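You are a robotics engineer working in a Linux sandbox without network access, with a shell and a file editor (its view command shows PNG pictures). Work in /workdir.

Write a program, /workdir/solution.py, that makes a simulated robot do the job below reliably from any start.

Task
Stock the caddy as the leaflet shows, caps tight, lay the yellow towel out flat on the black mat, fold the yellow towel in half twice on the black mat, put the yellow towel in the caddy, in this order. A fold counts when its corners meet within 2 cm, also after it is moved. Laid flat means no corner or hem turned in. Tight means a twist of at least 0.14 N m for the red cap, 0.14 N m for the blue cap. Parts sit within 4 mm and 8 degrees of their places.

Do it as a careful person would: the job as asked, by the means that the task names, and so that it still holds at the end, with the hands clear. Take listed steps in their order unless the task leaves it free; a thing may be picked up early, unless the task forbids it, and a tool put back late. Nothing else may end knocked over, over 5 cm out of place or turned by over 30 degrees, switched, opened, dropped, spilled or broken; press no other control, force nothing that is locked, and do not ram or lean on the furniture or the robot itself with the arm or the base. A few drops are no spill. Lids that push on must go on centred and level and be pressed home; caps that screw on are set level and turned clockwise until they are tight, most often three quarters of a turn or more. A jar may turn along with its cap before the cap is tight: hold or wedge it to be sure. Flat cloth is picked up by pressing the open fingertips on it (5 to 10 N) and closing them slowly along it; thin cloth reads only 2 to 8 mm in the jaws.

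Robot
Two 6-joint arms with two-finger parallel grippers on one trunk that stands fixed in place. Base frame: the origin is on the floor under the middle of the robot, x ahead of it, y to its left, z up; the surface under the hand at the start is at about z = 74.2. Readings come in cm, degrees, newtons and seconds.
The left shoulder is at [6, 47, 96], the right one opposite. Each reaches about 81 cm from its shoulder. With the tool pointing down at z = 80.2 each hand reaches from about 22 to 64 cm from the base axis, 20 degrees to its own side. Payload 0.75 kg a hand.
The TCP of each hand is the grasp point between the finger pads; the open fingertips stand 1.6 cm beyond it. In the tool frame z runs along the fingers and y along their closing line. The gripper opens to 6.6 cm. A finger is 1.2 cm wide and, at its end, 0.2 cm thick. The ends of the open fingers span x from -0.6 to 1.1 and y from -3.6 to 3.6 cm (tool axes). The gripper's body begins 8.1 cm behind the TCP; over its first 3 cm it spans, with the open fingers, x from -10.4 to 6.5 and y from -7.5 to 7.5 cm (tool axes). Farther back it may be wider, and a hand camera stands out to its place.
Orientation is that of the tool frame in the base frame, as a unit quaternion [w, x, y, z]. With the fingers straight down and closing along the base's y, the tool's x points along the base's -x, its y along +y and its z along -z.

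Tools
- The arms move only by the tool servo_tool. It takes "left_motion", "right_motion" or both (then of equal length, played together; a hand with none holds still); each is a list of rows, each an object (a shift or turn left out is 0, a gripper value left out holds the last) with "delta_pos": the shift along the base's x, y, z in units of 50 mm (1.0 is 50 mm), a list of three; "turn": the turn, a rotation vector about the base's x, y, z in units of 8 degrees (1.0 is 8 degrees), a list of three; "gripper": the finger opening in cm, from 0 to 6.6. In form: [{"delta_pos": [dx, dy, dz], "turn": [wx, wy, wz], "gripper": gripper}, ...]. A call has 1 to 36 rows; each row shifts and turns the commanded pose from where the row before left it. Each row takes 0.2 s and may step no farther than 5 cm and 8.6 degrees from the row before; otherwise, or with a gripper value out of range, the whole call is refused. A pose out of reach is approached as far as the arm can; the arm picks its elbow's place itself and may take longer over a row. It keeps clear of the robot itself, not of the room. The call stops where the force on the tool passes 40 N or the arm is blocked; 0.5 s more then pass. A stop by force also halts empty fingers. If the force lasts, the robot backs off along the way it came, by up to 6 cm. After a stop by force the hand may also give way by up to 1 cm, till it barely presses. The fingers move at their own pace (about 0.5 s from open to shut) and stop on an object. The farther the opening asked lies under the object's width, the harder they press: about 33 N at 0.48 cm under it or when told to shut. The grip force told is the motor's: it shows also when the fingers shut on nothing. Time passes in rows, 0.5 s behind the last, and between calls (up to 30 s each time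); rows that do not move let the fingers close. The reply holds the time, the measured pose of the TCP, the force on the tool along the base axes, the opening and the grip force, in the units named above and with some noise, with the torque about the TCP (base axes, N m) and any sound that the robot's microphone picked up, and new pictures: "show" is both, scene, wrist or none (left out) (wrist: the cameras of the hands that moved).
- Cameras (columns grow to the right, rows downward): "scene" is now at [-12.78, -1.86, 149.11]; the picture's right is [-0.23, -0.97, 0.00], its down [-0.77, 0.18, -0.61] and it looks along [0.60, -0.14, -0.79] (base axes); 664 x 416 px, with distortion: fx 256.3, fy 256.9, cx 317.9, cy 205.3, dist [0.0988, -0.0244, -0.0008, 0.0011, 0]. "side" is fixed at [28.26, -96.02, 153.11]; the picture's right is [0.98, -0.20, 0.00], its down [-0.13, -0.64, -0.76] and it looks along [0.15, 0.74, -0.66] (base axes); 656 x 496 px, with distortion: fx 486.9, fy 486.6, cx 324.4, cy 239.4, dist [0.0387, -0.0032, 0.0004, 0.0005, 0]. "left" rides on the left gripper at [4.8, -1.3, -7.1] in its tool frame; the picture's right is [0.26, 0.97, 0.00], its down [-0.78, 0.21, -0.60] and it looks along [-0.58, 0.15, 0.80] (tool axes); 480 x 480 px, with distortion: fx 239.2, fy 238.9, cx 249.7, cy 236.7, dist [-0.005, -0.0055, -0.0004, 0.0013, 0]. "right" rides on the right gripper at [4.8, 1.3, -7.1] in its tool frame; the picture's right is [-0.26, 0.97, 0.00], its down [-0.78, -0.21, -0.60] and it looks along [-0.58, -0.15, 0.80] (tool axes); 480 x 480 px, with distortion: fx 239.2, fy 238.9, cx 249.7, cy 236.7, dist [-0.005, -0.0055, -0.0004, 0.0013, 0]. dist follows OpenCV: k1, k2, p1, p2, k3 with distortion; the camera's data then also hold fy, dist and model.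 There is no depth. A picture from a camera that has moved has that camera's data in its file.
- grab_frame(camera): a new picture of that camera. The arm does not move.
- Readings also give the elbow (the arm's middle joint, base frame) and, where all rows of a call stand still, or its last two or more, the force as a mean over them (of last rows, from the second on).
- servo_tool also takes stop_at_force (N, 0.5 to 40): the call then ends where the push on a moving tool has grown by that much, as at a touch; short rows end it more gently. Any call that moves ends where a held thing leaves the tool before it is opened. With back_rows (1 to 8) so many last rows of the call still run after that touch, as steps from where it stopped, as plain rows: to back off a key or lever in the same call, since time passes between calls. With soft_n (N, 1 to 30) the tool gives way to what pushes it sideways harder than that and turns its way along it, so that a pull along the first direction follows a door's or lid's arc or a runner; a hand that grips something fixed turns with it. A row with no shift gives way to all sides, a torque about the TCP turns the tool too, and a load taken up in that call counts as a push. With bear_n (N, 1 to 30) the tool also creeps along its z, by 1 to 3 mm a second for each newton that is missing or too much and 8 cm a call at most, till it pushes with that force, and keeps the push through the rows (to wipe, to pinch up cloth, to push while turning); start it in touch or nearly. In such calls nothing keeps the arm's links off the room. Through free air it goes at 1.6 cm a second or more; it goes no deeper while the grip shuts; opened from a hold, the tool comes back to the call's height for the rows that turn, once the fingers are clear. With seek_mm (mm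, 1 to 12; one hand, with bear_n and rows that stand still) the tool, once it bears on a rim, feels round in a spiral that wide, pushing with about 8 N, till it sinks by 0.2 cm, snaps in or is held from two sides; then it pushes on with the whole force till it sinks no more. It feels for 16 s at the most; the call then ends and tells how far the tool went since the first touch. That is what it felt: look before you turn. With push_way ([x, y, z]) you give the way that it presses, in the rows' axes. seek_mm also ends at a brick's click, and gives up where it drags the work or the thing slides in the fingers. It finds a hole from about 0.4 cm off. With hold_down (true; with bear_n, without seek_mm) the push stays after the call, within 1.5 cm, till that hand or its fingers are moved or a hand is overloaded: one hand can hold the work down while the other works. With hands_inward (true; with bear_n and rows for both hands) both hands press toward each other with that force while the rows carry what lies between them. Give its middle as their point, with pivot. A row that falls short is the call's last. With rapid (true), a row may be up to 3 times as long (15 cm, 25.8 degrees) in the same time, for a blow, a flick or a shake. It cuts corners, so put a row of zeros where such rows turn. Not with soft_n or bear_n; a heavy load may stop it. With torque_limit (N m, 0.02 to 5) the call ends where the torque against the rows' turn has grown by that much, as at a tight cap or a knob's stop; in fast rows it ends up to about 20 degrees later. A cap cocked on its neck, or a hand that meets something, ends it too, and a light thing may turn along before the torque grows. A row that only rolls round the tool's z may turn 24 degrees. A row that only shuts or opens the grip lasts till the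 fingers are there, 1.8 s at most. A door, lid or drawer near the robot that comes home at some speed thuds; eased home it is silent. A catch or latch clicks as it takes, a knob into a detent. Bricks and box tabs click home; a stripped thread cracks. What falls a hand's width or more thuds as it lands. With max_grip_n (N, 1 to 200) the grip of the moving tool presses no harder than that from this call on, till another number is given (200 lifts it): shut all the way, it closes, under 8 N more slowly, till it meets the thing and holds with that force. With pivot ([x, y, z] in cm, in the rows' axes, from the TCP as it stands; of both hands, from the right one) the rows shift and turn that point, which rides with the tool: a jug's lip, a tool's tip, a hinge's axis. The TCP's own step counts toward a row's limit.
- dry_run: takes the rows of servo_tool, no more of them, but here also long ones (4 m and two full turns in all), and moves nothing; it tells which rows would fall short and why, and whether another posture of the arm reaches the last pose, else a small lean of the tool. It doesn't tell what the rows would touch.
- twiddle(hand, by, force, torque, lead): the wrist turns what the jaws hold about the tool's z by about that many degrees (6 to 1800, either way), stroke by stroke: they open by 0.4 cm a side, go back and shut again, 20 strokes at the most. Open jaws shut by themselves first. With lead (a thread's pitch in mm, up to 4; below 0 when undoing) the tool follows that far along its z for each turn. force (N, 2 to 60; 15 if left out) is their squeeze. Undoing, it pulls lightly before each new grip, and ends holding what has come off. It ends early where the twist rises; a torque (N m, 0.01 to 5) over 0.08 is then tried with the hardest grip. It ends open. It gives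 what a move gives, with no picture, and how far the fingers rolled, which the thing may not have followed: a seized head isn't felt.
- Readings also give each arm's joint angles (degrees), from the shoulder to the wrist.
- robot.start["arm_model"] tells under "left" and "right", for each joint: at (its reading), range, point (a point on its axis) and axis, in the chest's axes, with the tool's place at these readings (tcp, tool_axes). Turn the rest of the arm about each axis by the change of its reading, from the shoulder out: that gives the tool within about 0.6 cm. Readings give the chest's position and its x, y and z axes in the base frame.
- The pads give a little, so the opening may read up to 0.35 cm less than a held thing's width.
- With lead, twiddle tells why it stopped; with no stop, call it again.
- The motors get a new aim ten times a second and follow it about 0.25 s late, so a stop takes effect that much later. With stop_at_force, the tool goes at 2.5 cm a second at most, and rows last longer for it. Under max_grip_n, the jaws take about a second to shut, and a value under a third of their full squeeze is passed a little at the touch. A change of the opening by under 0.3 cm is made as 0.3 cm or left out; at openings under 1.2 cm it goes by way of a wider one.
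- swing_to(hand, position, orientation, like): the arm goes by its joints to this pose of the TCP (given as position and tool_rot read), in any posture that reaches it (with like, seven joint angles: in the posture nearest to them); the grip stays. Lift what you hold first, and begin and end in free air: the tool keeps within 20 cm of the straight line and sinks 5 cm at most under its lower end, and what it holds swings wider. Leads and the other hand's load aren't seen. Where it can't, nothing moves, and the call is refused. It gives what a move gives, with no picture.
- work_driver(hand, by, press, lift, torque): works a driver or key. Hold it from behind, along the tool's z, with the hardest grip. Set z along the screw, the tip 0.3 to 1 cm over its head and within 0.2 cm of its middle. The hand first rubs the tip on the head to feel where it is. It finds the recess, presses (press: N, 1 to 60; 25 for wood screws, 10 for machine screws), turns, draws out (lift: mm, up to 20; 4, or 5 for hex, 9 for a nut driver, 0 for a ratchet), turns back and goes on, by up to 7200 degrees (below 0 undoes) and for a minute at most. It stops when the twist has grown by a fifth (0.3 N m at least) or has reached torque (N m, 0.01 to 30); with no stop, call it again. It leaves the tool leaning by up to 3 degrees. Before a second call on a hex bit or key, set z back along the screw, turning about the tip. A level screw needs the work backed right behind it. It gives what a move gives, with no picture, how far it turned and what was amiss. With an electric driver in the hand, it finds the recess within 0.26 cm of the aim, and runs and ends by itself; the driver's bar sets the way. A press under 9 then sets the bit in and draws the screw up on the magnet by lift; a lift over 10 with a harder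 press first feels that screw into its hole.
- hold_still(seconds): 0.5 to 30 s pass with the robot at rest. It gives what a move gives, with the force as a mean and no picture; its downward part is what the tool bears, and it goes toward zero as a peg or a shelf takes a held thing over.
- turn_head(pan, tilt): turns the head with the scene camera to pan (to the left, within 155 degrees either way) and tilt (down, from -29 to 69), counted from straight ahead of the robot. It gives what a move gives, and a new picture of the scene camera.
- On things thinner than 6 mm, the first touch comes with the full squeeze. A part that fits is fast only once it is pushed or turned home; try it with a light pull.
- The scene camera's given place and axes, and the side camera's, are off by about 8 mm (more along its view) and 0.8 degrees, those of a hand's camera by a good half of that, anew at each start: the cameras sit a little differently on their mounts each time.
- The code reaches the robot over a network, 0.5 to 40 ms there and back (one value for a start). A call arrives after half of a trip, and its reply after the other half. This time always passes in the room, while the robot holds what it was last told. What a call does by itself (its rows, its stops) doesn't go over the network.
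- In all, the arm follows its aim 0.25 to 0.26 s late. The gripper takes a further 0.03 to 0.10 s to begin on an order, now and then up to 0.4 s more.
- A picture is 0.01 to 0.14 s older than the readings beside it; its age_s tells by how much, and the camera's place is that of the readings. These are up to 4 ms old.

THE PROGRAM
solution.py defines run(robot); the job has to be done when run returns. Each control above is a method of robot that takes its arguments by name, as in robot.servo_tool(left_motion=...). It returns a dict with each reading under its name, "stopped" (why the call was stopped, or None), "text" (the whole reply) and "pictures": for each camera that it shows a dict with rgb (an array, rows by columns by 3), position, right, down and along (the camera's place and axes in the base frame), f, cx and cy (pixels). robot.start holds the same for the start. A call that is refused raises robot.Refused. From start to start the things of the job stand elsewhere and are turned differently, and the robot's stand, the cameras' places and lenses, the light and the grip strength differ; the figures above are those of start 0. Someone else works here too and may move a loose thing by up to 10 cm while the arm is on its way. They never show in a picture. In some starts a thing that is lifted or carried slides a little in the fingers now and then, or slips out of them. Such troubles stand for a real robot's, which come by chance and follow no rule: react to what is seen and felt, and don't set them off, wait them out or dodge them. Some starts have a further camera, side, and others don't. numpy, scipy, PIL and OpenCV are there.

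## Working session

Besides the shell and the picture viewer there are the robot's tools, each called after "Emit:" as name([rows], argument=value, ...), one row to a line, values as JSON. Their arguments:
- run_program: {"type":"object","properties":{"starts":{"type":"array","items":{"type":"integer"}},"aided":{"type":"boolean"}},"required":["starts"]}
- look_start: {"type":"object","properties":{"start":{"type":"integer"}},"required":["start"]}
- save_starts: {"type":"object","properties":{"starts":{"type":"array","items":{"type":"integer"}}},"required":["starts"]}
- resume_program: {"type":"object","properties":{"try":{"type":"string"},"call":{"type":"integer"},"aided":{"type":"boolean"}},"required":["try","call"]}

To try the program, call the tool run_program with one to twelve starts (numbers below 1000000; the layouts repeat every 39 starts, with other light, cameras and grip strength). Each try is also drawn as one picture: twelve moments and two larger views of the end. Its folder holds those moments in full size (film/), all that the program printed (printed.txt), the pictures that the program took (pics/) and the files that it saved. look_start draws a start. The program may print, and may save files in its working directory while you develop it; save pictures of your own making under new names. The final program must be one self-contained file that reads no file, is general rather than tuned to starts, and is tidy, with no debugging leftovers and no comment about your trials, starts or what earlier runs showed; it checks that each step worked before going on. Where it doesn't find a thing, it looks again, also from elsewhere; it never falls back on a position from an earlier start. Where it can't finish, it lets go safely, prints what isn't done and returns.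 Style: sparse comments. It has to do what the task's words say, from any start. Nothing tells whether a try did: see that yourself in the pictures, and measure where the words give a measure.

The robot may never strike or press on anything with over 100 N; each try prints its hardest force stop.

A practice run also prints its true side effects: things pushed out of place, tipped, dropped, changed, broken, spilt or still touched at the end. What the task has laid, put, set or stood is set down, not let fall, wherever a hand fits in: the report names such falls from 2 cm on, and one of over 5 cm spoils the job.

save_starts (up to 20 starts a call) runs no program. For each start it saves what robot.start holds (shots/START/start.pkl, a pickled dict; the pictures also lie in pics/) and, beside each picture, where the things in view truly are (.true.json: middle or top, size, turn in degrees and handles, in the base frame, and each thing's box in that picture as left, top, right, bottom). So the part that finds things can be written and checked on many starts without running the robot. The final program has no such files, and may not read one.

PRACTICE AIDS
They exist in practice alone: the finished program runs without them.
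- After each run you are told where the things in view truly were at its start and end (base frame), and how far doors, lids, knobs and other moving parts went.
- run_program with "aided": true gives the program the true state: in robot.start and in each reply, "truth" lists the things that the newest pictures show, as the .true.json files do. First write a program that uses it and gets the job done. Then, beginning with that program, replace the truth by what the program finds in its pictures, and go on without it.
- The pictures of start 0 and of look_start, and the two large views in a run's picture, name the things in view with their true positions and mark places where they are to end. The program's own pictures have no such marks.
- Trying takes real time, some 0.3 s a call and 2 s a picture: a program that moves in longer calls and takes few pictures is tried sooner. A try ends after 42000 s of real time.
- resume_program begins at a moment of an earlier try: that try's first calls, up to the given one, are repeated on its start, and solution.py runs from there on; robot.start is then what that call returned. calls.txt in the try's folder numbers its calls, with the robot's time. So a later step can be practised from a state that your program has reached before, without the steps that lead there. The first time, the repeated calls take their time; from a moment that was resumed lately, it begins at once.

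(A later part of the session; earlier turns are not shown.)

```bash
cd /workdir; mkdir -p dev v; cat > dev/table.py <<'E'
import pickle, json, numpy as np
for s in range(40):
    d=pickle.load(open(f'shots/{s}/start.pkl','rb'))
    t=json.load(open(f'shots/{s}/pics/000_scene.true.json'))['things']
    T={x['name']:x for x in t}
    def c(n):
        x=T.get(n)
        if not x: return None
        return x.get('centre',x.get('top'))
    print(s,list(d['pictures'].keys()),'L',d['left_position'],'R',d['right_position'],'head',d['head pan, tilt'], 'chest', d['chest position'], 'cam', d['pictures']['scene']['position'])
    for n,x in T.items():
        print('    ',n,c(n),x.get('size'),x.get('yaw'),x.get('lies_open'),x.get('top_z'), x.get('foot_top_z'))
E
python3 dev/table.py
```

```text
0 ['scene', 'right', 'left', 'side'] L [36.78, 30.94, 99.86] R [34.93, -4.34, 95.58] head [-13.2, 52.1] chest [-0.01, -0.01, 96.01] cam [-12.78  -1.86 149.11]
     red sample bottle [42.7, 34.9, 78.3] [4.8, 4.8, 8.6] 135.0 None None [74.0, 82.6]
     blue sample bottle [41.1, 21.8, 78.3] [4.8, 4.8, 8.6] -28.0 None None [74.0, 82.6]
     red cap [26.6, 22.5, 74.8] [4.2, 4.2, 1.6] 170.0 None None [74.0, 75.6]
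     blue cap [32.8, 34.2, 74.8] [4.2, 4.2, 1.6] -126.0 None None [74.0, 75.6]
     yellow towel [53.1, 29.8, 76.1] None None 0.2 80.7 None
     black mat [44.5, -8.0, 74.2] [44.0, 42.0] -90.0 None None None
     caddy [38.0, -44.5, 74.4] [21.6, 21.6] -90.0 None None None
1 ['scene', 'right', 'left', 'side'] L [36.02, 21.2, 105.32] R [34.85, -5.06, 101.58] head [-6.9, 64.0] chest [0.0, -0.01, 96.01] cam [-14.1   -0.79 147.56]
     red sample bottle [34.6, 20.8, 78.3] [4.8, 4.8, 8.6] -137.0 None None [74.0, 82.6]
     blue sample bottle [31.3, 43.7, 78.3] [4.8, 4.8, 8.6] -67.0 None None [74.0, 82.6]
     red cap [44.1, 31.8, 74.8] [4.2, 4.2, 1.6] 56.0 None None [74.0, 75.6]
     blue cap [25.3, 23.1, 74.8] [4.2, 4.2, 1.6] -23.0 None None [74.0, 75.6]
     yellow towel [54.9, 31.3, 76.2] None None 0.23 80.5 None
     black mat [44.5, -8.0, 74.2] [44.0, 42.0] -90.0 None None None
     caddy [38.0, -44.5, 74.4] [21.6, 21.6] -90.0 None None None
2 ['scene', 'right', 'left', 'side'] L [33.49, 10.96, 102.32] R [35.71, -21.65, 105.2] head [-1.5, 47.9] chest [-0.0, 0.01, 96.0] cam [-12.11  -0.23 149.73]
     red sample bottle [35.7, 6.2, 78.4] [4.8, 4.8, 8.6] -46.0 None None [73.9, 82.9]
     blue sample bottle [30.8, 28.3, 78.3] [4.8, 4.8, 8.6] 47.0 None None [74.0, 82.6]
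     red cap [38.0, 15.9, 74.8] [4.2, 4.2, 1.6] 95.0 None None [74.0, 75.6]
     blue cap [29.0, 15.9, 74.8] [4.2, 4.2, 1.6] -155.0 None None [74.0, 75.6]
     yellow towel [56.4, 17.7, 76.0] None None 0.22 80.2 None
     black mat [44.5, -18.0, 74.2] [44.0, 42.0] -90.0 None None None
     caddy [38.0, -54.5, 74.4] [21.6, 21.6] -90.0 None None None
3 ['scene', 'right', 'left', 'side'] L [32.14, 14.58, 100.42] R [31.59, -15.78, 107.51] head [-25.7, 63.2] chest [-0.03, -0.0, 96.01] cam [-14.6   -2.93 147.66]
     red sample bottle [33.5, 22.6, 78.3] [4.8, 4.8, 8.6] 60.0 None None [74.0, 82.6]
     blue sample bottle [42.2, 11.7, 78.3] [4.8, 4.8, 8.6] 65.0 None None [74.0, 82.6]
     red cap [25.9, 15.7, 74.8] [4.2, 4.2, 1.6] -158.0 None None [74.0, 75.6]
     blue cap [40.7, 34.8, 74.8] [4.2, 4.2, 1.6] -97.0 None None [74.0, 75.6]
     yellow towel [56.2, 18.2, 75.9] None None 0.23 79.6 None
     black mat [44.5, -18.0, 74.2] [44.0, 42.0] -90.0 None None None
     caddy [38.0, -54.5, 74.4] [21.6, 21.6] -90.0 None None None
4 ['scene', 'right', 'left', 'side'] L [33.2, 25.41, 108.12] R [27.86, -7.38, 104.79] head [-1.2, 47.0] chest [-0.0, -0.0, 95.99] cam [-12.02  -0.18 149.86]
     red sample bottle [33.3, 25.0, 78.3] [4.8, 4.8, 8.6] 37.0 None None [74.0, 82.6]
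     blue sample bottle [41.6, 32.3, 78.3] [4.8, 4.8, 8.6] -90.0 None None [74.0, 82.6]
     red cap [46.0, 18.0, 74.8] [4.2, 4.2, 1.6] -131.0 None None [74.0, 75.6]
     blue cap [33.6, 36.6, 74.8] [4.2, 4.2, 1.6] -18.0 None None [74.0, 75.6]
     yellow towel [57.4, 28.3, 76.0] None None 0.19 80.0 None
     black mat [44.5, -8.0, 74.2] [44.0, 42.0] -90.0 None None None
     caddy [38.0, -44.5, 74.4] [21.6, 21.6] -90.0 None None None
5 ['scene', 'right', 'left', 'side'] L [38.26, 16.67, 98.56] R [36.38, -20.3, 99.68] head [-10.8, 45.8] chest [-0.02, -0.01, 96.0] cam [-12.06  -1.64 150.03]
     red sample bottle [30.6, 12.4, 78.3] [4.8, 4.8, 8.6] 79.0 None None [74.0, 82.6]
     blue sample bottle [36.7, 20.4, 78.3] [4.8, 4.8, 8.6] -44.0 None None [74.0, 82.6]
     red cap [39.5, 11.3, 74.8] [4.2, 4.2, 1.6] -114.0 None None [74.0, 75.6]
     blue cap [38.3, 32.0, 74.8] [4.2, 4.2, 1.6] -3.0 None None [74.0, 75.6]
     yellow towel [58.5, 22.6, 76.0] None None 0.21 79.5 None
     black mat [44.5, -18.0, 74.2] [44.0, 42.0] -90.0 None None None
     caddy [41.5, -54.5, 75.8] [22.6, 29.6, 3.6] -90.0 None None [74.0, 77.6]
6 ['scene', 'right', 'left', 'side'] L [36.31, 20.57, 100.03] R [33.87, -9.89, 101.46] head [-5.6, 45.9] chest [0.02, 0.01, 95.99] cam [-11.95  -0.86 150.03]
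     red sample bottle [29.8, 21.8, 78.3] [4.8, 4.8, 8.6] 11.0 None None [74.0, 82.6]
     blue sample bottle [39.7, 29.8, 78.3] [4.8, 4.8, 8.6] -56.0 None None [74.0, 82.6]
     red cap [31.0, 34.3, 74.8] [4.2, 4.2, 1.6] -59.0 None None [74.0, 75.6]
     blue cap [40.0, 20.2, 74.8] [4.2, 4.2, 1.6] -78.0 None None [74.0, 75.6]
     yellow towel [59.3, 28.3, 76.1] None None 0.19 79.9 None
     black mat [44.5, -8.0, 74.2] [44.0, 42.0] -90.0 None None None
     caddy [38.0, -44.5, 74.4] [21.6, 21.6] -90.0 None None None
7 ['scene', 'right', 'left', 'side'] L [45.44, 35.7, 98.8] R [34.23, -8.28, 100.9] head [2.1, 54.1] chest [0.01, 0.01, 96.0] cam [-12.79   0.3  148.83]
     red sample bottle [34.0, 21.8, 78.3] [4.8, 4.8, 8.6] -52.0 None None [74.0, 82.6]
     blue sample bottle [38.0, 33.0, 78.3] [4.8, 4.8, 8.6] 41.0 None None [74.0, 82.6]
     red cap [49.2, 35.0, 74.8] [4.2, 4.2, 1.6] 146.0 None None [74.0, 75.6]
     blue cap [43.6, 23.7, 74.8] [4.2, 4.2, 1.6] -166.0 None None [74.0, 75.6]
     yellow towel [60.9, 28.4, 76.2] None None 0.19 81.2 None
     black mat [49.5, -8.0, 74.2] [44.0, 42.0] -90.0 None None None
     caddy [43.0, -44.5, 74.4] [21.6, 21.6] -90.0 None None None
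8 ['scene', 'right', 'left', 'side'] L [34.39, 7.68, 103.26] R [40.32, -27.78, 100.41] head [-2.1, 58.2] chest [-0.01, 0.02, 95.99] cam [-13.29  -0.27 148.27]
     red sample bottle [36.5, 0.7, 78.4] [4.8, 4.8, 8.6] 18.0 None None [74.0, 82.9]
     blue sample bottle [35.2, 7.9, 78.3] [4.8, 4.8, 8.6] 170.0 None None [74.0, 82.6]
     red cap [38.9, 21.9, 74.8] [4.2, 4.2, 1.6] -73.0 None None [74.0, 75.6]
     blue cap [28.2, 10.4, 74.8] [4.2, 4.2, 1.6] 176.0 None None [74.0, 75.6]
     yellow towel [52.5, 14.6, 76.3] None None 0.17 80.2 None
     black mat [44.5, -23.0, 74.2] [44.0, 42.0] -90.0 None None None
     caddy [41.5, -59.5, 75.8] [22.6, 29.6, 3.6] -90.0 None None [74.0, 77.6]
9 ['scene', 'right', 'left', 'side'] L [32.95, 12.67, 100.28] R [35.73, -21.55, 102.26] head [-9.2, 60.8] chest [-0.02, 0.01, 96.0] cam [-13.71  -1.12 147.95]
     red sample bottle [31.4, 10.2, 78.3] [4.8, 4.8, 8.6] -56.0 None None [74.0, 82.6]
     blue sample bottle [40.1, 16.4, 78.3] [4.8, 4.8, 8.6] 40.0 None None [74.0, 82.6]
     red cap [44.0, 3.6, 74.8] [4.2, 4.2, 1.6] 65.0 None None [74.0, 75.6]
     blue cap [33.0, 25.2, 74.8] [4.2, 4.2, 1.6] 99.0 None None [74.0, 75.6]
     yellow towel [57.4, 14.1, 76.0] None None 0.2 80.3 None
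     black mat [44.5, -23.0, 74.2] [44.0, 42.0] -90.0 None None None
     caddy [38.0, -59.5, 74.4] [21.6, 21.6] -90.0 None None None
10 ['scene', 'right', 'left', 'side'] L [41.89, 34.42, 107.67] R [34.97, -4.14, 99.0] head [-0.4, 54.2] chest [-0.0, -0.0, 96.0] cam [-1.2800e+01 -4.0000e-02  1.4881e+02]
     red sample bottle [35.8, 30.6, 78.3] [4.8, 4.8, 8.6] -122.0 None None [74.0, 82.6]
     blue sample bottle [26.2, 40.3, 78.3] [4.8, 4.8, 8.6] 93.0 None None [74.0, 82.6]
     red cap [39.5, 40.9, 74.8] [4.2, 4.2, 1.6] 38.0 None None [74.0, 75.6]
     blue cap [34.9, 22.8, 74.8] [4.2, 4.2, 1.6] 152.0 None None [74.0, 75.6]
     yellow towel [56.1, 29.8, 76.0] None None 0.2 79.8 None
     black mat [44.5, -8.0, 74.2] [44.0, 42.0] -90.0 None None None
     caddy [38.0, -44.5, 74.4] [21.6, 21.6] -90.0 None None None
11 ['scene', 'right', 'left', 'side'] L [35.73, 21.65, 101.69] R [34.51, -6.91, 99.98] head [-3.7, 58.1] chest [-0.01, -0.0, 96.01] cam [-13.28  -0.48 148.29]
     red sample bottle [37.0, 22.2, 78.3] [4.8, 4.8, 8.6] -34.0 None None [74.0, 82.6]
     blue sample bottle [28.6, 25.9, 78.3] [4.8, 4.8, 8.6] 66.0 None None [74.0, 82.6]
     red cap [31.3, 40.2, 74.8] [4.2, 4.2, 1.6] -141.0 None None [74.0, 75.6]
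     blue cap [45.2, 37.9, 74.8] [4.2, 4.2, 1.6] 4.0 None None [74.0, 75.6]
     yellow towel [55.2, 29.2, 76.2] None None 0.18 80.8 None
     black mat [44.5, -8.0, 74.2] [44.0, 42.0] -90.0 None None None
     caddy [38.0, -44.5, 74.4] [21.6, 21.6] -90.0 None None None
12 ['scene', 'right', 'left', 'side'] L [33.71, 10.29, 98.11] R [36.76, -19.73, 98.28] head [-17.2, 57.5] chest [-0.02, -0.02, 96.0] cam [-13.52  -2.21 148.37]
     red sample bottle [37.9, 13.8, 78.3] [4.8, 4.8, 8.6] -33.0 None None [74.0, 82.6]
     blue sample bottle [36.9, 23.5, 78.3] [4.8, 4.8, 8.6] -19.0 None None [74.0, 82.6]
     red cap [26.9, 14.1, 74.8] [4.2, 4.2, 1.6] 46.0 None None [74.0, 75.6]
     blue cap [45.5, 8.1, 74.8] [4.2, 4.2, 1.6] -168.0 None None [74.0, 75.6]
     yellow towel [59.1, 20.9, 76.0] None None 0.19 79.6 None
     black mat [44.5, -18.0, 74.2] [44.0, 42.0] -90.0 None None None
     caddy [41.5, -54.5, 75.8] [22.6, 29.6, 3.6] -90.0 None None [74.0, 77.6]
13 ['scene', 'right', 'left', 'side'] L [30.18, 18.47, 108.24] R [33.67, -10.32, 100.16] head [-0.1, 49.8] chest [-0.0, -0.02, 96.0] cam [-12.31  -0.   149.44]
     red sample bottle [40.9, 15.6, 78.3] [4.8, 4.8, 8.6] 98.0 None None [74.0, 82.6]
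     blue sample bottle [31.8, 30.6, 78.3] [4.8, 4.8, 8.6] -61.0 None None [74.0, 82.6]
     red cap [24.1, 29.5, 74.8] [4.2, 4.2, 1.6] 177.0 None None [74.0, 75.6]
     blue cap [43.3, 29.6, 74.8] [4.2, 4.2, 1.6] 19.0 None None [74.0, 75.6]
     yellow towel [58.6, 28.8, 75.9] None None 0.28 80.0 None
     black mat [44.5, -13.0, 74.2] [44.0, 42.0] -90.0 None None None
     caddy [38.0, -49.5, 74.4] [21.6, 21.6] -90.0 None None None
14 ['scene', 'right', 'left', 'side'] L [36.09, 21.05, 102.0] R [32.84, -12.7, 98.32] head [-8.5, 50.2] chest [0.02, -0.01, 95.99] cam [-12.43  -1.24 149.38]
     red sample bottle [44.0, 35.6, 78.3] [4.8, 4.8, 8.6] 144.0 None None [74.0, 82.6]
     blue sample bottle [36.8, 15.3, 78.3] [4.8, 4.8, 8.6] 43.0 None None [74.0, 82.6]
     red cap [36.1, 39.0, 74.8] [4.2, 4.2, 1.6] -126.0 None None [74.0, 75.6]
     blue cap [27.1, 20.3, 74.8] [4.2, 4.2, 1.6] 170.0 None None [74.0, 75.6]
     yellow towel [58.7, 22.6, 76.0] None None 0.23 79.6 None
     black mat [44.5, -13.0, 74.2] [44.0, 42.0] -90.0 None None None
     caddy [38.0, -49.5, 74.4] [21.6, 21.6] -90.0 None None None
15 ['scene', 'right', 'left', 'side'] L [33.43, 25.15, 104.61] R [33.91, -9.37, 98.08] head [0.9, 48.4] chest [-0.02, 0.0, 95.99] cam [-1.2160e+01  1.3000e-01  1.4965e+02]
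     red sample bottle [41.3, 19.3, 78.3] [4.8, 4.8, 8.6] -94.0 None None [74.0, 82.6]
     blue sample bottle [44.4, 28.8, 78.3] [4.8, 4.8, 8.6] 90.0 None None [74.0, 82.6]
     red cap [37.2, 35.5, 74.8] [4.2, 4.2, 1.6] 127.0 None None [74.0, 75.6]
     blue cap [34.2, 19.6, 74.8] [4.2, 4.2, 1.6] 15.0 None None [74.0, 75.6]
     yellow towel [57.7, 31.8, 75.8] None None 0.22 80.2 None
     black mat [44.5, -8.0, 74.2] [44.0, 42.0] -90.0 None None None
     caddy [41.5, -44.5, 75.8] [22.6, 29.6, 3.6] -90.0 None None [74.0, 77.6]
16 ['scene', 'right', 'left', 'side'] L [26.55, 11.54, 107.79] R [33.5, -10.95, 100.66] head [-10.8, 49.6] chest [-0.02, -0.01, 96.01] cam [-12.43  -1.57 149.47]
     red sample bottle [49.1, 8.6, 78.3] [4.8, 4.8, 8.6] -49.0 None None [74.0, 82.6]
     blue sample bottle [45.7, 30.2, 78.3] [4.8, 4.8, 8.6] -163.0 None None [74.0, 82.6]
     red cap [40.8, 14.6, 74.8] [4.2, 4.2, 1.6] -170.0 None None [74.0, 75.6]
     blue cap [35.8, 29.4, 74.8] [4.2, 4.2, 1.6] -141.0 None None [74.0, 75.6]
     yellow towel [58.6, 23.0, 76.0] None None 0.2 80.0 None
     black mat [49.5, -18.0, 74.2] [44.0, 42.0] -90.0 None None None
     caddy [43.0, -54.5, 74.4] [21.6, 21.6] -90.0 None None None
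17 ['scene', 'right', 'left', 'side'] L [38.55, 15.86, 98.11] R [32.34, -14.19, 106.39] head [-18.0, 45.9] chest [0.01, -0.02, 96.0] cam [-12.34  -2.71 150.03]
     red sample bottle [30.2, 9.3, 78.3] [4.8, 4.8, 8.6] 2.0 None None [74.0, 82.6]
     blue sample bottle [40.9, 16.8, 78.3] [4.8, 4.8, 8.6] -92.0 None None [74.0, 82.6]
     red cap [37.2, 26.4, 74.8] [4.2, 4.2, 1.6] -17.0 None None [74.0, 75.6]
     blue cap [32.4, 16.3, 74.8] [4.2, 4.2, 1.6] 122.0 None None [74.0, 75.6]
     yellow towel [54.1, 22.5, 75.9] None None 0.2 79.1 None
     black mat [44.5, -18.0, 74.2] [44.0, 42.0] -90.0 None None None
     caddy [38.0, -54.5, 74.4] [21.6, 21.6] -90.0 None None None
18 ['scene', 'right', 'left', 'side'] L [31.76, 15.48, 107.28] R [36.37, -20.39, 100.99] head [-6.5, 45.3] chest [-0.01, 0.01, 96.0] cam [-11.91  -0.99 150.11]
     red sample bottle [28.5, 15.7, 78.3] [4.8, 4.8, 8.6] 90.0 None None [74.0, 82.6]
     blue sample bottle [35.0, 8.6, 78.3] [4.8, 4.8, 8.6] -168.0 None None [74.0, 82.6]
     red cap [40.3, 15.9, 74.8] [4.2, 4.2, 1.6] -156.0 None None [74.0, 75.6]
     blue cap [35.6, 32.0, 74.8] [4.2, 4.2, 1.6] -144.0 None None [74.0, 75.6]
     yellow towel [58.0, 17.0, 76.0] None None 0.21 80.1 None
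     black mat [44.5, -18.0, 74.2] [44.0, 42.0] -90.0 None None None
     caddy [41.5, -54.5, 75.8] [22.6, 29.6, 3.6] -90.0 None None [74.0, 77.6]
19 ['scene', 'right', 'left', 'side'] L [30.16, 18.52, 108.8] R [34.94, -4.09, 95.56] head [-3.0, 58.0] chest [-0.01, -0.0, 96.02] cam [-13.26  -0.39 148.3 ]
     red sample bottle [40.4, 22.6, 78.3] [4.8, 4.8, 8.6] -1.0 None None [74.0, 82.6]
     blue sample bottle [37.0, 34.1, 78.3] [4.8, 4.8, 8.6] 146.0 None None [74.0, 82.6]
     red cap [24.9, 33.3, 74.8] [4.2, 4.2, 1.6] 168.0 None None [74.0, 75.6]
     blue cap [30.3, 23.2, 74.8] [4.2, 4.2, 1.6] -50.0 None None [74.0, 75.6]
     yellow towel [52.6, 34.2, 76.0] None None 0.21 81.2 None
     black mat [44.5, -8.0, 74.2] [44.0, 42.0] -90.0 None None None
     caddy [38.0, -44.5, 74.4] [21.6, 21.6] -90.0 None None None
20 ['scene', 'right', 'left', 'side'] L [33.77, 10.17, 100.36] R [42.25, -29.14, 100.42] head [-13.0, 52.8] chest [-0.01, -0.0, 95.98] cam [-12.84  -1.81 149.02]
     red sample bottle [27.9, 6.1, 78.3] [4.8, 4.8, 8.6] 79.0 None None [74.0, 82.6]
     blue sample bottle [40.9, 20.6, 78.3] [4.8, 4.8, 8.6] 6.0 None None [74.0, 82.6]
     red cap [41.6, 4.1, 74.8] [4.2, 4.2, 1.6] -142.0 None None [74.0, 75.6]
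     blue cap [40.2, 13.6, 74.8] [4.2, 4.2, 1.6] 116.0 None None [74.0, 75.6]
     yellow towel [58.5, 14.8, 76.1] None None 0.21 81.6 None
     black mat [44.5, -23.0, 74.2] [44.0, 42.0] -90.0 None None None
     caddy [41.5, -59.5, 75.8] [22.6, 29.6, 3.6] -90.0 None None [74.0, 77.6]
21 ['scene', 'right', 'left', 'side'] L [34.53, 23.62, 108.05] R [33.9, -9.58, 103.92] head [0.9, 53.5] chest [-0.0, -0.01, 95.99] cam [-1.2710e+01  1.2000e-01  1.4892e+02]
     red sample bottle [33.8, 22.6, 78.3] [4.8, 4.8, 8.6] 19.0 None None [74.0, 82.6]
     blue sample bottle [32.0, 39.9, 78.3] [4.8, 4.8, 8.6] -73.0 None None [74.0, 82.6]
     red cap [26.0, 33.1, 74.8] [4.2, 4.2, 1.6] 6.0 None None [74.0, 75.6]
     blue cap [44.0, 20.8, 74.8] [4.2, 4.2, 1.6] -55.0 None None [74.0, 75.6]
     yellow towel [57.2, 34.0, 76.1] None None 0.19 80.0 None
     black mat [44.5, -8.0, 74.2] [44.0, 42.0] -90.0 None None None
     caddy [38.0, -44.5, 74.4] [21.6, 21.6] -90.0 None None None
22 ['scene', 'right', 'left', 'side'] L [32.35, 14.3, 103.97] R [32.11, -14.71, 103.32] head [-20.5, 55.1] chest [0.01, 0.01, 95.99] cam [-13.39  -2.72 148.69]
     red sample bottle [41.3, 9.7, 78.3] [4.8, 4.8, 8.6] 156.0 None None [74.0, 82.6]
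     blue sample bottle [39.6, 19.5, 78.3] [4.8, 4.8, 8.6] -61.0 None None [74.0, 82.6]
     red cap [39.4, 32.5, 74.8] [4.2, 4.2, 1.6] -79.0 None None [74.0, 75.6]
     blue cap [29.4, 9.7, 74.8] [4.2, 4.2, 1.6] -121.0 None None [74.0, 75.6]
     yellow towel [57.7, 20.7, 76.2] None None 0.19 80.6 None
     black mat [44.5, -18.0, 74.2] [44.0, 42.0] -90.0 None None None
     caddy [38.0, -54.5, 74.4] [21.6, 21.6] -90.0 None None None
23 ['scene', 'right', 'left', 'side'] L [40.54, 34.05, 106.05] R [28.77, -2.6, 105.13] head [1.7, 58.9] chest [-0.0, 0.01, 96.02] cam [-13.38   0.22 148.18]
     red sample bottle [42.9, 28.7, 78.3] [4.8, 4.8, 8.6] 147.0 None None [74.0, 82.6]
     blue sample bottle [31.1, 21.5, 78.3] [4.8, 4.8, 8.6] -81.0 None None [74.0, 82.6]
     red cap [33.1, 32.1, 74.8] [4.2, 4.2, 1.6] 64.0 None None [74.0, 75.6]
     blue cap [33.2, 40.8, 74.8] [4.2, 4.2, 1.6] 119.0 None None [74.0, 75.6]
     yellow towel [55.0, 29.2, 76.0] None None 0.22 80.1 None
     black mat [44.5, -8.0, 74.2] [44.0, 42.0] -90.0 None None None
     caddy [38.0, -44.5, 74.4] [21.6, 21.6] -90.0 None None None
24 ['scene', 'right', 'left', 'side'] L [41.49, 26.99, 104.51] R [33.58, -10.76, 99.07] head [-6.2, 55.3] chest [0.01, -0.01, 96.0] cam [-12.98  -0.83 148.66]
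     red sample bottle [38.5, 32.3, 78.3] [4.8, 4.8, 8.6] -18.0 None None [74.0, 82.6]
     blue sample bottle [37.0, 21.0, 78.3] [4.8, 4.8, 8.6] -171.0 None None [74.0, 82.6]
     red cap [29.4, 24.4, 74.8] [4.2, 4.2, 1.6] 111.0 None None [74.0, 75.6]
     blue cap [44.4, 17.6, 74.8] [4.2, 4.2, 1.6] 71.0 None None [74.0, 75.6]
     yellow towel [55.8, 27.0, 75.9] None None 0.2 80.0 None
     black mat [44.5, -13.0, 74.2] [44.0, 42.0] -90.0 None None None
     caddy [38.0, -49.5, 74.4] [21.6, 21.6] -90.0 None None None
25 ['scene', 'right', 'left', 'side'] L [44.16, 26.06, 98.56] R [27.64, -8.27, 108.25] head [-16.8, 54.7] chest [0.0, -0.01, 96.0] cam [-13.19  -2.28 148.74]
     red sample bottle [41.9, 18.0, 78.3] [4.8, 4.8, 8.6] -86.0 None None [74.0, 82.6]
     blue sample bottle [32.4, 37.8, 78.3] [4.8, 4.8, 8.6] 116.0 None None [74.0, 82.6]
     red cap [37.8, 26.8, 74.8] [4.2, 4.2, 1.6] -93.0 None None [74.0, 75.6]
     blue cap [29.7, 27.8, 74.8] [4.2, 4.2, 1.6] 62.0 None None [74.0, 75.6]
     yellow towel [53.9, 26.9, 76.1] None None 0.19 79.8 None
     black mat [44.5, -8.0, 74.2] [44.0, 42.0] -90.0 None None None
     caddy [38.0, -44.5, 74.4] [21.6, 21.6] -90.0 None None None
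26 ['scene', 'right', 'left', 'side'] L [26.01, 12.63, 108.65] R [26.06, -12.51, 108.75] head [-18.8, 44.0] chest [-0.01, -0.01, 96.01] cam [-12.21  -2.88 150.32]
     red sample bottle [45.5, 9.1, 78.3] [4.8, 4.8, 8.6] -8.0 None None [74.0, 82.6]
     blue sample bottle [42.4, 27.7, 78.3] [4.8, 4.8, 8.6] -114.0 None None [74.0, 82.6]
     red cap [41.0, 18.7, 74.8] [4.2, 4.2, 1.6] -18.0 None None [74.0, 75.6]
     blue cap [32.4, 16.0, 74.8] [4.2, 4.2, 1.6] -156.0 None None [74.0, 75.6]
     yellow towel [64.1, 17.5, 76.0] None None 0.19 80.2 None
     black mat [49.5, -18.0, 74.2] [44.0, 42.0] -90.0 None None None
     caddy [43.0, -54.5, 74.4] [21.6, 21.6] -90.0 None None None
27 ['scene', 'right', 'left', 'side'] L [43.86, 32.54, 101.35] R [34.82, -5.21, 99.64] head [-6.9, 51.7] chest [-0.0, 0.01, 95.99] cam [-12.58  -0.99 149.16]
     red sample bottle [41.4, 20.5, 78.3] [4.8, 4.8, 8.6] -48.0 None None [74.0, 82.6]
     blue sample bottle [28.3, 37.1, 78.3] [4.8, 4.8, 8.6] -22.0 None None [74.0, 82.6]
     red cap [39.0, 41.6, 74.8] [4.2, 4.2, 1.6] 138.0 None None [74.0, 75.6]
     blue cap [28.1, 18.9, 74.8] [4.2, 4.2, 1.6] 165.0 None None [74.0, 75.6]
     yellow towel [52.6, 31.1, 76.2] None None 0.21 80.4 None
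     black mat [44.5, -8.0, 74.2] [44.0, 42.0] -90.0 None None None
     caddy [38.0, -44.5, 74.4] [21.6, 21.6] -90.0 None None None
28 ['scene', 'right', 'left', 'side'] L [31.4, 16.13, 106.07] R [32.34, -14.1, 99.39] head [3.2, 56.1] chest [0.02, -0.01, 96.01] cam [-13.03   0.43 148.56]
     red sample bottle [47.1, 15.6, 78.3] [4.8, 4.8, 8.6] 120.0 None None [74.0, 82.6]
     blue sample bottle [43.5, 30.0, 78.3] [4.8, 4.8, 8.6] -175.0 None None [74.0, 82.6]
     red cap [36.6, 25.4, 74.8] [4.2, 4.2, 1.6] -76.0 None None [74.0, 75.6]
     blue cap [35.8, 17.6, 74.8] [4.2, 4.2, 1.6] -46.0 None None [74.0, 75.6]
     yellow towel [59.4, 20.0, 75.9] None None 0.21 79.8 None
     black mat [49.5, -18.0, 74.2] [44.0, 42.0] -90.0 None None None
     caddy [43.0, -54.5, 74.4] [21.6, 21.6] -90.0 None None None
29 ['scene', 'right', 'left', 'side'] L [37.21, 18.93, 99.3] R [26.35, -11.76, 107.27] head [-10.4, 55.6] chest [0.01, 0.01, 96.01] cam [-13.09  -1.39 148.62]
     red sample bottle [40.6, 25.3, 78.3] [4.8, 4.8, 8.6] -116.0 None None [74.0, 82.6]
     blue sample bottle [45.6, 16.3, 78.3] [4.8, 4.8, 8.6] -52.0 None None [74.0, 82.6]
     red cap [32.1, 23.6, 74.8] [4.2, 4.2, 1.6] 5.0 None None [74.0, 75.6]
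     blue cap [48.9, 30.6, 74.8] [4.2, 4.2, 1.6] -177.0 None None [74.0, 75.6]
     yellow towel [61.1, 24.3, 76.0] None None 0.21 79.5 None
     black mat [49.5, -13.0, 74.2] [44.0, 42.0] -90.0 None None None
     caddy [43.0, -49.5, 74.4] [21.6, 21.6] -90.0 None None None
30 ['scene', 'right', 'left', 'side'] L [37.73, 17.76, 98.41] R [33.79, -9.93, 98.09] head [-5.6, 45.7] chest [-0.01, -0.03, 96.01] cam [-11.94  -0.85 150.06]
     red sample bottle [32.4, 17.9, 78.3] [4.8, 4.8, 8.6] 18.0 None None [74.0, 82.6]
     blue sample bottle [48.4, 21.6, 78.3] [4.8, 4.8, 8.6] -91.0 None None [74.0, 82.6]
     red cap [47.8, 33.6, 74.8] [4.2, 4.2, 1.6] -41.0 None None [74.0, 75.6]
     blue cap [46.8, 14.6, 74.8] [4.2, 4.2, 1.6] -1.0 None None [74.0, 75.6]
     yellow towel [60.2, 26.8, 76.2] None None 0.19 80.3 None
     black mat [49.5, -13.0, 74.2] [44.0, 42.0] -90.0 None None None
     caddy [43.0, -49.5, 74.4] [21.6, 21.6] -90.0 None None None
31 ['scene', 'right', 'left', 'side'] L [34.71, 5.6, 98.13] R [31.53, -15.88, 106.95] head [-3.9, 53.6] chest [0.01, -0.01, 96.01] cam [-12.74  -0.55 148.9 ]
     red sample bottle [41.9, 7.6, 78.3] [4.8, 4.8, 8.6] -70.0 None None [74.0, 82.6]
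     blue sample bottle [33.3, 12.8, 78.3] [4.8, 4.8, 8.6] -58.0 None None [74.0, 82.6]
     red cap [41.4, 20.6, 74.8] [4.2, 4.2, 1.6] -128.0 None None [74.0, 75.6]
     blue cap [32.6, 5.2, 74.8] [4.2, 4.2, 1.6] 95.0 None None [74.0, 75.6]
     yellow towel [56.1, 18.4, 76.0] None None 0.22 79.6 None
     black mat [44.5, -23.0, 74.2] [44.0, 42.0] -90.0 None None None
     caddy [38.0, -59.5, 74.4] [21.6, 21.6] -90.0 None None None
32 ['scene', 'right', 'left', 'side'] L [31.67, 27.34, 107.53] R [34.87, -4.9, 95.6] head [-1.2, 48.3] chest [-0.01, 0.0, 96.0] cam [-12.15  -0.18 149.66]
     red sample bottle [41.0, 25.4, 78.3] [4.8, 4.8, 8.6] 3.0 None None [74.0, 82.6]
     blue sample bottle [38.4, 41.3, 78.3] [4.8, 4.8, 8.6] 141.0 None None [74.0, 82.6]
     red cap [30.9, 22.5, 74.8] [4.2, 4.2, 1.6] 140.0 None None [74.0, 75.6]
     blue cap [30.1, 30.9, 74.8] [4.2, 4.2, 1.6] -33.0 None None [74.0, 75.6]
     yellow towel [57.0, 33.0, 76.0] None None 0.19 79.8 None
     black mat [44.5, -8.0, 74.2] [44.0, 42.0] -90.0 None None None
     caddy [38.0, -44.5, 74.4] [21.6, 21.6] -90.0 None None None
33 ['scene', 'right', 'left', 'side'] L [35.62, 21.72, 106.15] R [28.59, -4.04, 105.59] head [3.8, 55.0] chest [0.0, 0.01, 96.02] cam [-12.9    0.51 148.7 ]
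     red sample bottle [29.7, 25.3, 78.3] [4.8, 4.8, 8.6] -95.0 None None [74.0, 82.6]
     blue sample bottle [40.7, 27.7, 78.3] [4.8, 4.8, 8.6] 120.0 None None [74.0, 82.6]
     red cap [43.3, 37.9, 74.8] [4.2, 4.2, 1.6] 9.0 None None [74.0, 75.6]
     blue cap [35.8, 18.7, 74.8] [4.2, 4.2, 1.6] -176.0 None None [74.0, 75.6]
     yellow towel [58.1, 27.6, 76.2] None None 0.2 82.1 None
     black mat [44.5, -8.0, 74.2] [44.0, 42.0] -90.0 None None None
     caddy [38.0, -44.5, 74.4] [21.6, 21.6] -90.0 None None None
34 ['scene', 'right', 'left', 'side'] L [33.45, 25.04, 103.15] R [34.5, -7.36, 102.36] head [-16.3, 46.7] chest [-0.01, -0.01, 96.0] cam [-12.33  -2.44 149.9 ]
     red sample bottle [45.2, 20.5, 78.3] [4.8, 4.8, 8.6] 94.0 None None [74.0, 82.6]
     blue sample bottle [33.8, 26.3, 78.3] [4.8, 4.8, 8.6] 141.0 None None [74.0, 82.6]
     red cap [35.7, 36.2, 74.8] [4.2, 4.2, 1.6] 70.0 None None [74.0, 75.6]
     blue cap [30.2, 17.4, 74.8] [4.2, 4.2, 1.6] 148.0 None None [74.0, 75.6]
     yellow towel [55.3, 28.6, 76.0] None None 0.22 81.1 None
     black mat [44.5, -8.0, 74.2] [44.0, 42.0] -90.0 None None None
     caddy [38.0, -44.5, 74.4] [21.6, 21.6] -90.0 None None None
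35 ['scene', 'right', 'left', 'side'] L [36.65, 27.1, 106.51] R [34.34, -7.59, 100.91] head [-16.5, 48.5] chest [0.01, -0.01, 96.0] cam [-12.51  -2.42 149.63]
     red sample bottle [34.2, 18.3, 78.3] [4.8, 4.8, 8.6] 21.0 None None [74.0, 82.6]
     blue sample bottle [35.9, 26.3, 78.3] [4.8, 4.8, 8.6] -3.0 None None [74.0, 82.6]
     red cap [43.6, 23.4, 74.8] [4.2, 4.2, 1.6] -134.0 None None [74.0, 75.6]
     blue cap [42.9, 39.3, 74.8] [4.2, 4.2, 1.6] -10.0 None None [74.0, 75.6]
     yellow towel [58.1, 28.2, 76.0] None None 0.25 80.1 None
     black mat [44.5, -8.0, 74.2] [44.0, 42.0] -90.0 None None None
     caddy [38.0, -44.5, 74.4] [21.6, 21.6] -90.0 None None None
36 ['scene', 'right', 'left', 'side'] L [31.46, 16.13, 105.56] R [33.78, -10.03, 102.55] head [-15.0, 57.3] chest [0.01, 0.01, 96.01] cam [-13.42  -1.95 148.4 ]
     red sample bottle [45.5, 17.7, 78.3] [4.8, 4.8, 8.6] -88.0 None None [74.0, 82.6]
     blue sample bottle [41.1, 28.4, 78.3] [4.8, 4.8, 8.6] -121.0 None None [74.0, 82.6]
     red cap [37.5, 18.4, 74.8] [4.2, 4.2, 1.6] 89.0 None None [74.0, 75.6]
     blue cap [31.8, 11.8, 74.8] [4.2, 4.2, 1.6] 22.0 None None [74.0, 75.6]
     yellow towel [59.9, 25.0, 76.0] None None 0.24 80.6 None
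     black mat [49.5, -13.0, 74.2] [44.0, 42.0] -90.0 None None None
     caddy [43.0, -49.5, 74.4] [21.6, 21.6] -90.0 None None None
37 ['scene', 'right', 'left', 'side'] L [36.31, 20.66, 100.95] R [27.82, -7.51, 106.47] head [-8.4, 54.6] chest [-0.01, -0.0, 96.0] cam [-12.93  -1.13 148.75]
     red sample bottle [36.3, 26.5, 78.3] [4.8, 4.8, 8.6] 115.0 None None [74.0, 82.6]
     blue sample bottle [35.4, 33.8, 78.3] [4.8, 4.8, 8.6] 94.0 None None [74.0, 82.6]
     red cap [44.5, 22.4, 74.8] [4.2, 4.2, 1.6] 179.0 None None [74.0, 75.6]
     blue cap [37.7, 15.7, 74.9] [4.2, 4.2, 1.6] -49.0 None None [74.0, 75.9]
     yellow towel [57.3, 33.4, 75.8] None None 0.22 78.8 None
     black mat [44.5, -8.0, 74.2] [44.0, 42.0] -90.0 None None None
     caddy [38.0, -44.5, 74.4] [21.6, 21.6] -90.0 None None None
38 ['scene', 'right', 'left', 'side'] L [30.96, 16.99, 105.17] R [32.86, -12.73, 101.03] head [-5.0, 57.9] chest [0.01, -0.0, 96.0] cam [-13.26  -0.64 148.32]
     red sample bottle [40.2, 16.2, 78.3] [4.8, 4.8, 8.6] -91.0 None None [74.0, 82.6]
     blue sample bottle [45.7, 31.4, 78.3] [4.8, 4.8, 8.6] 9.0 None None [74.0, 82.6]
     red cap [47.2, 16.6, 74.8] [4.2, 4.2, 1.6] -154.0 None None [74.0, 75.6]
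     blue cap [32.5, 14.2, 74.8] [4.2, 4.2, 1.6] -123.0 None None [74.0, 75.6]
     yellow towel [64.0, 21.9, 75.8] None None 0.23 79.4 None
     black mat [49.5, -13.0, 74.2] [44.0, 42.0] -90.0 None None None
     caddy [43.0, -49.5, 74.4] [21.6, 21.6] -90.0 None None None
39 ['scene', 'right', 'left', 'side'] L [40.57, 32.07, 104.05] R [27.68, -8.0, 106.25] head [-12.2, 48.2] chest [-0.02, 0.01, 95.99] cam [-12.33  -1.8  149.67]
     red sample bottle [42.7, 34.9, 78.3] [4.8, 4.8, 8.6] 135.0 None None [74.0, 82.6]
     blue sample bottle [41.1, 21.8, 78.3] [4.8, 4.8, 8.6] -28.0 None None [74.0, 82.6]
     red cap [26.6, 22.6, 74.8] [4.2, 4.2, 1.6] 170.0 None None [74.0, 75.6]
     blue cap [32.8, 34.2, 74.8] [4.2, 4.2, 1.6] -126.0 None None [74.0, 75.6]
     yellow towel [53.1, 29.8, 76.1] None None 0.2 80.7 None
     black mat [44.5, -8.0, 74.2] [44.0, 42.0] -90.0 None None None
     caddy [38.0, -44.5, 74.4] [21.6, 21.6] -90.0 None None None
```

```bash
cd /workdir; cat > dev/mont.py <<'E'
import sys, cv2, numpy as np
def mont(files, out, cols=3, w=None, labels=None):
    ims=[cv2.imread(f) if isinstance(f,str) else f for f in files]
    if w is None: w=ims[0].shape[1]
    h=max(int(i.shape[0]*w/i.shape[1]) for i in ims)
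    rows=(len(ims)+cols-1)//cols
    M=np.zeros((rows*h,cols*w,3),np.uint8)
    for k,i in enumerate(ims):
        j=cv2.resize(i,(w,int(i.shape[0]*w/i.shape[1])),interpolation=cv2.INTER_AREA if w<i.shape[1] else cv2.INTER_CUBIC)
        lab=labels[k] if labels else (files[k][-28:] if isinstance(files[k],str) else str(k))
        cv2.putText(j,lab,(3,14),0,0.45,(0,0,0),3);cv2.putText(j,lab,(3,14),0,0.45,(255,255,255),1)
        M[(k//cols)*h:(k//cols)*h+j.shape[0],(k%cols)*w:(k%cols+1)*w]=j
    cv2.imwrite(out,M)
if __name__=='__main__':
    mont(sys.argv[4:],sys.argv[1],int(sys.argv[2]),int(sys.argv[3]))
E
python3 dev/mont.py v/m1.png 3 664 $(for i in 1 2 3 4 5 6 7 8 9 10 11 12; do echo shots/$i/pics/000_scene.png; done)
```

```text
(no output)
```

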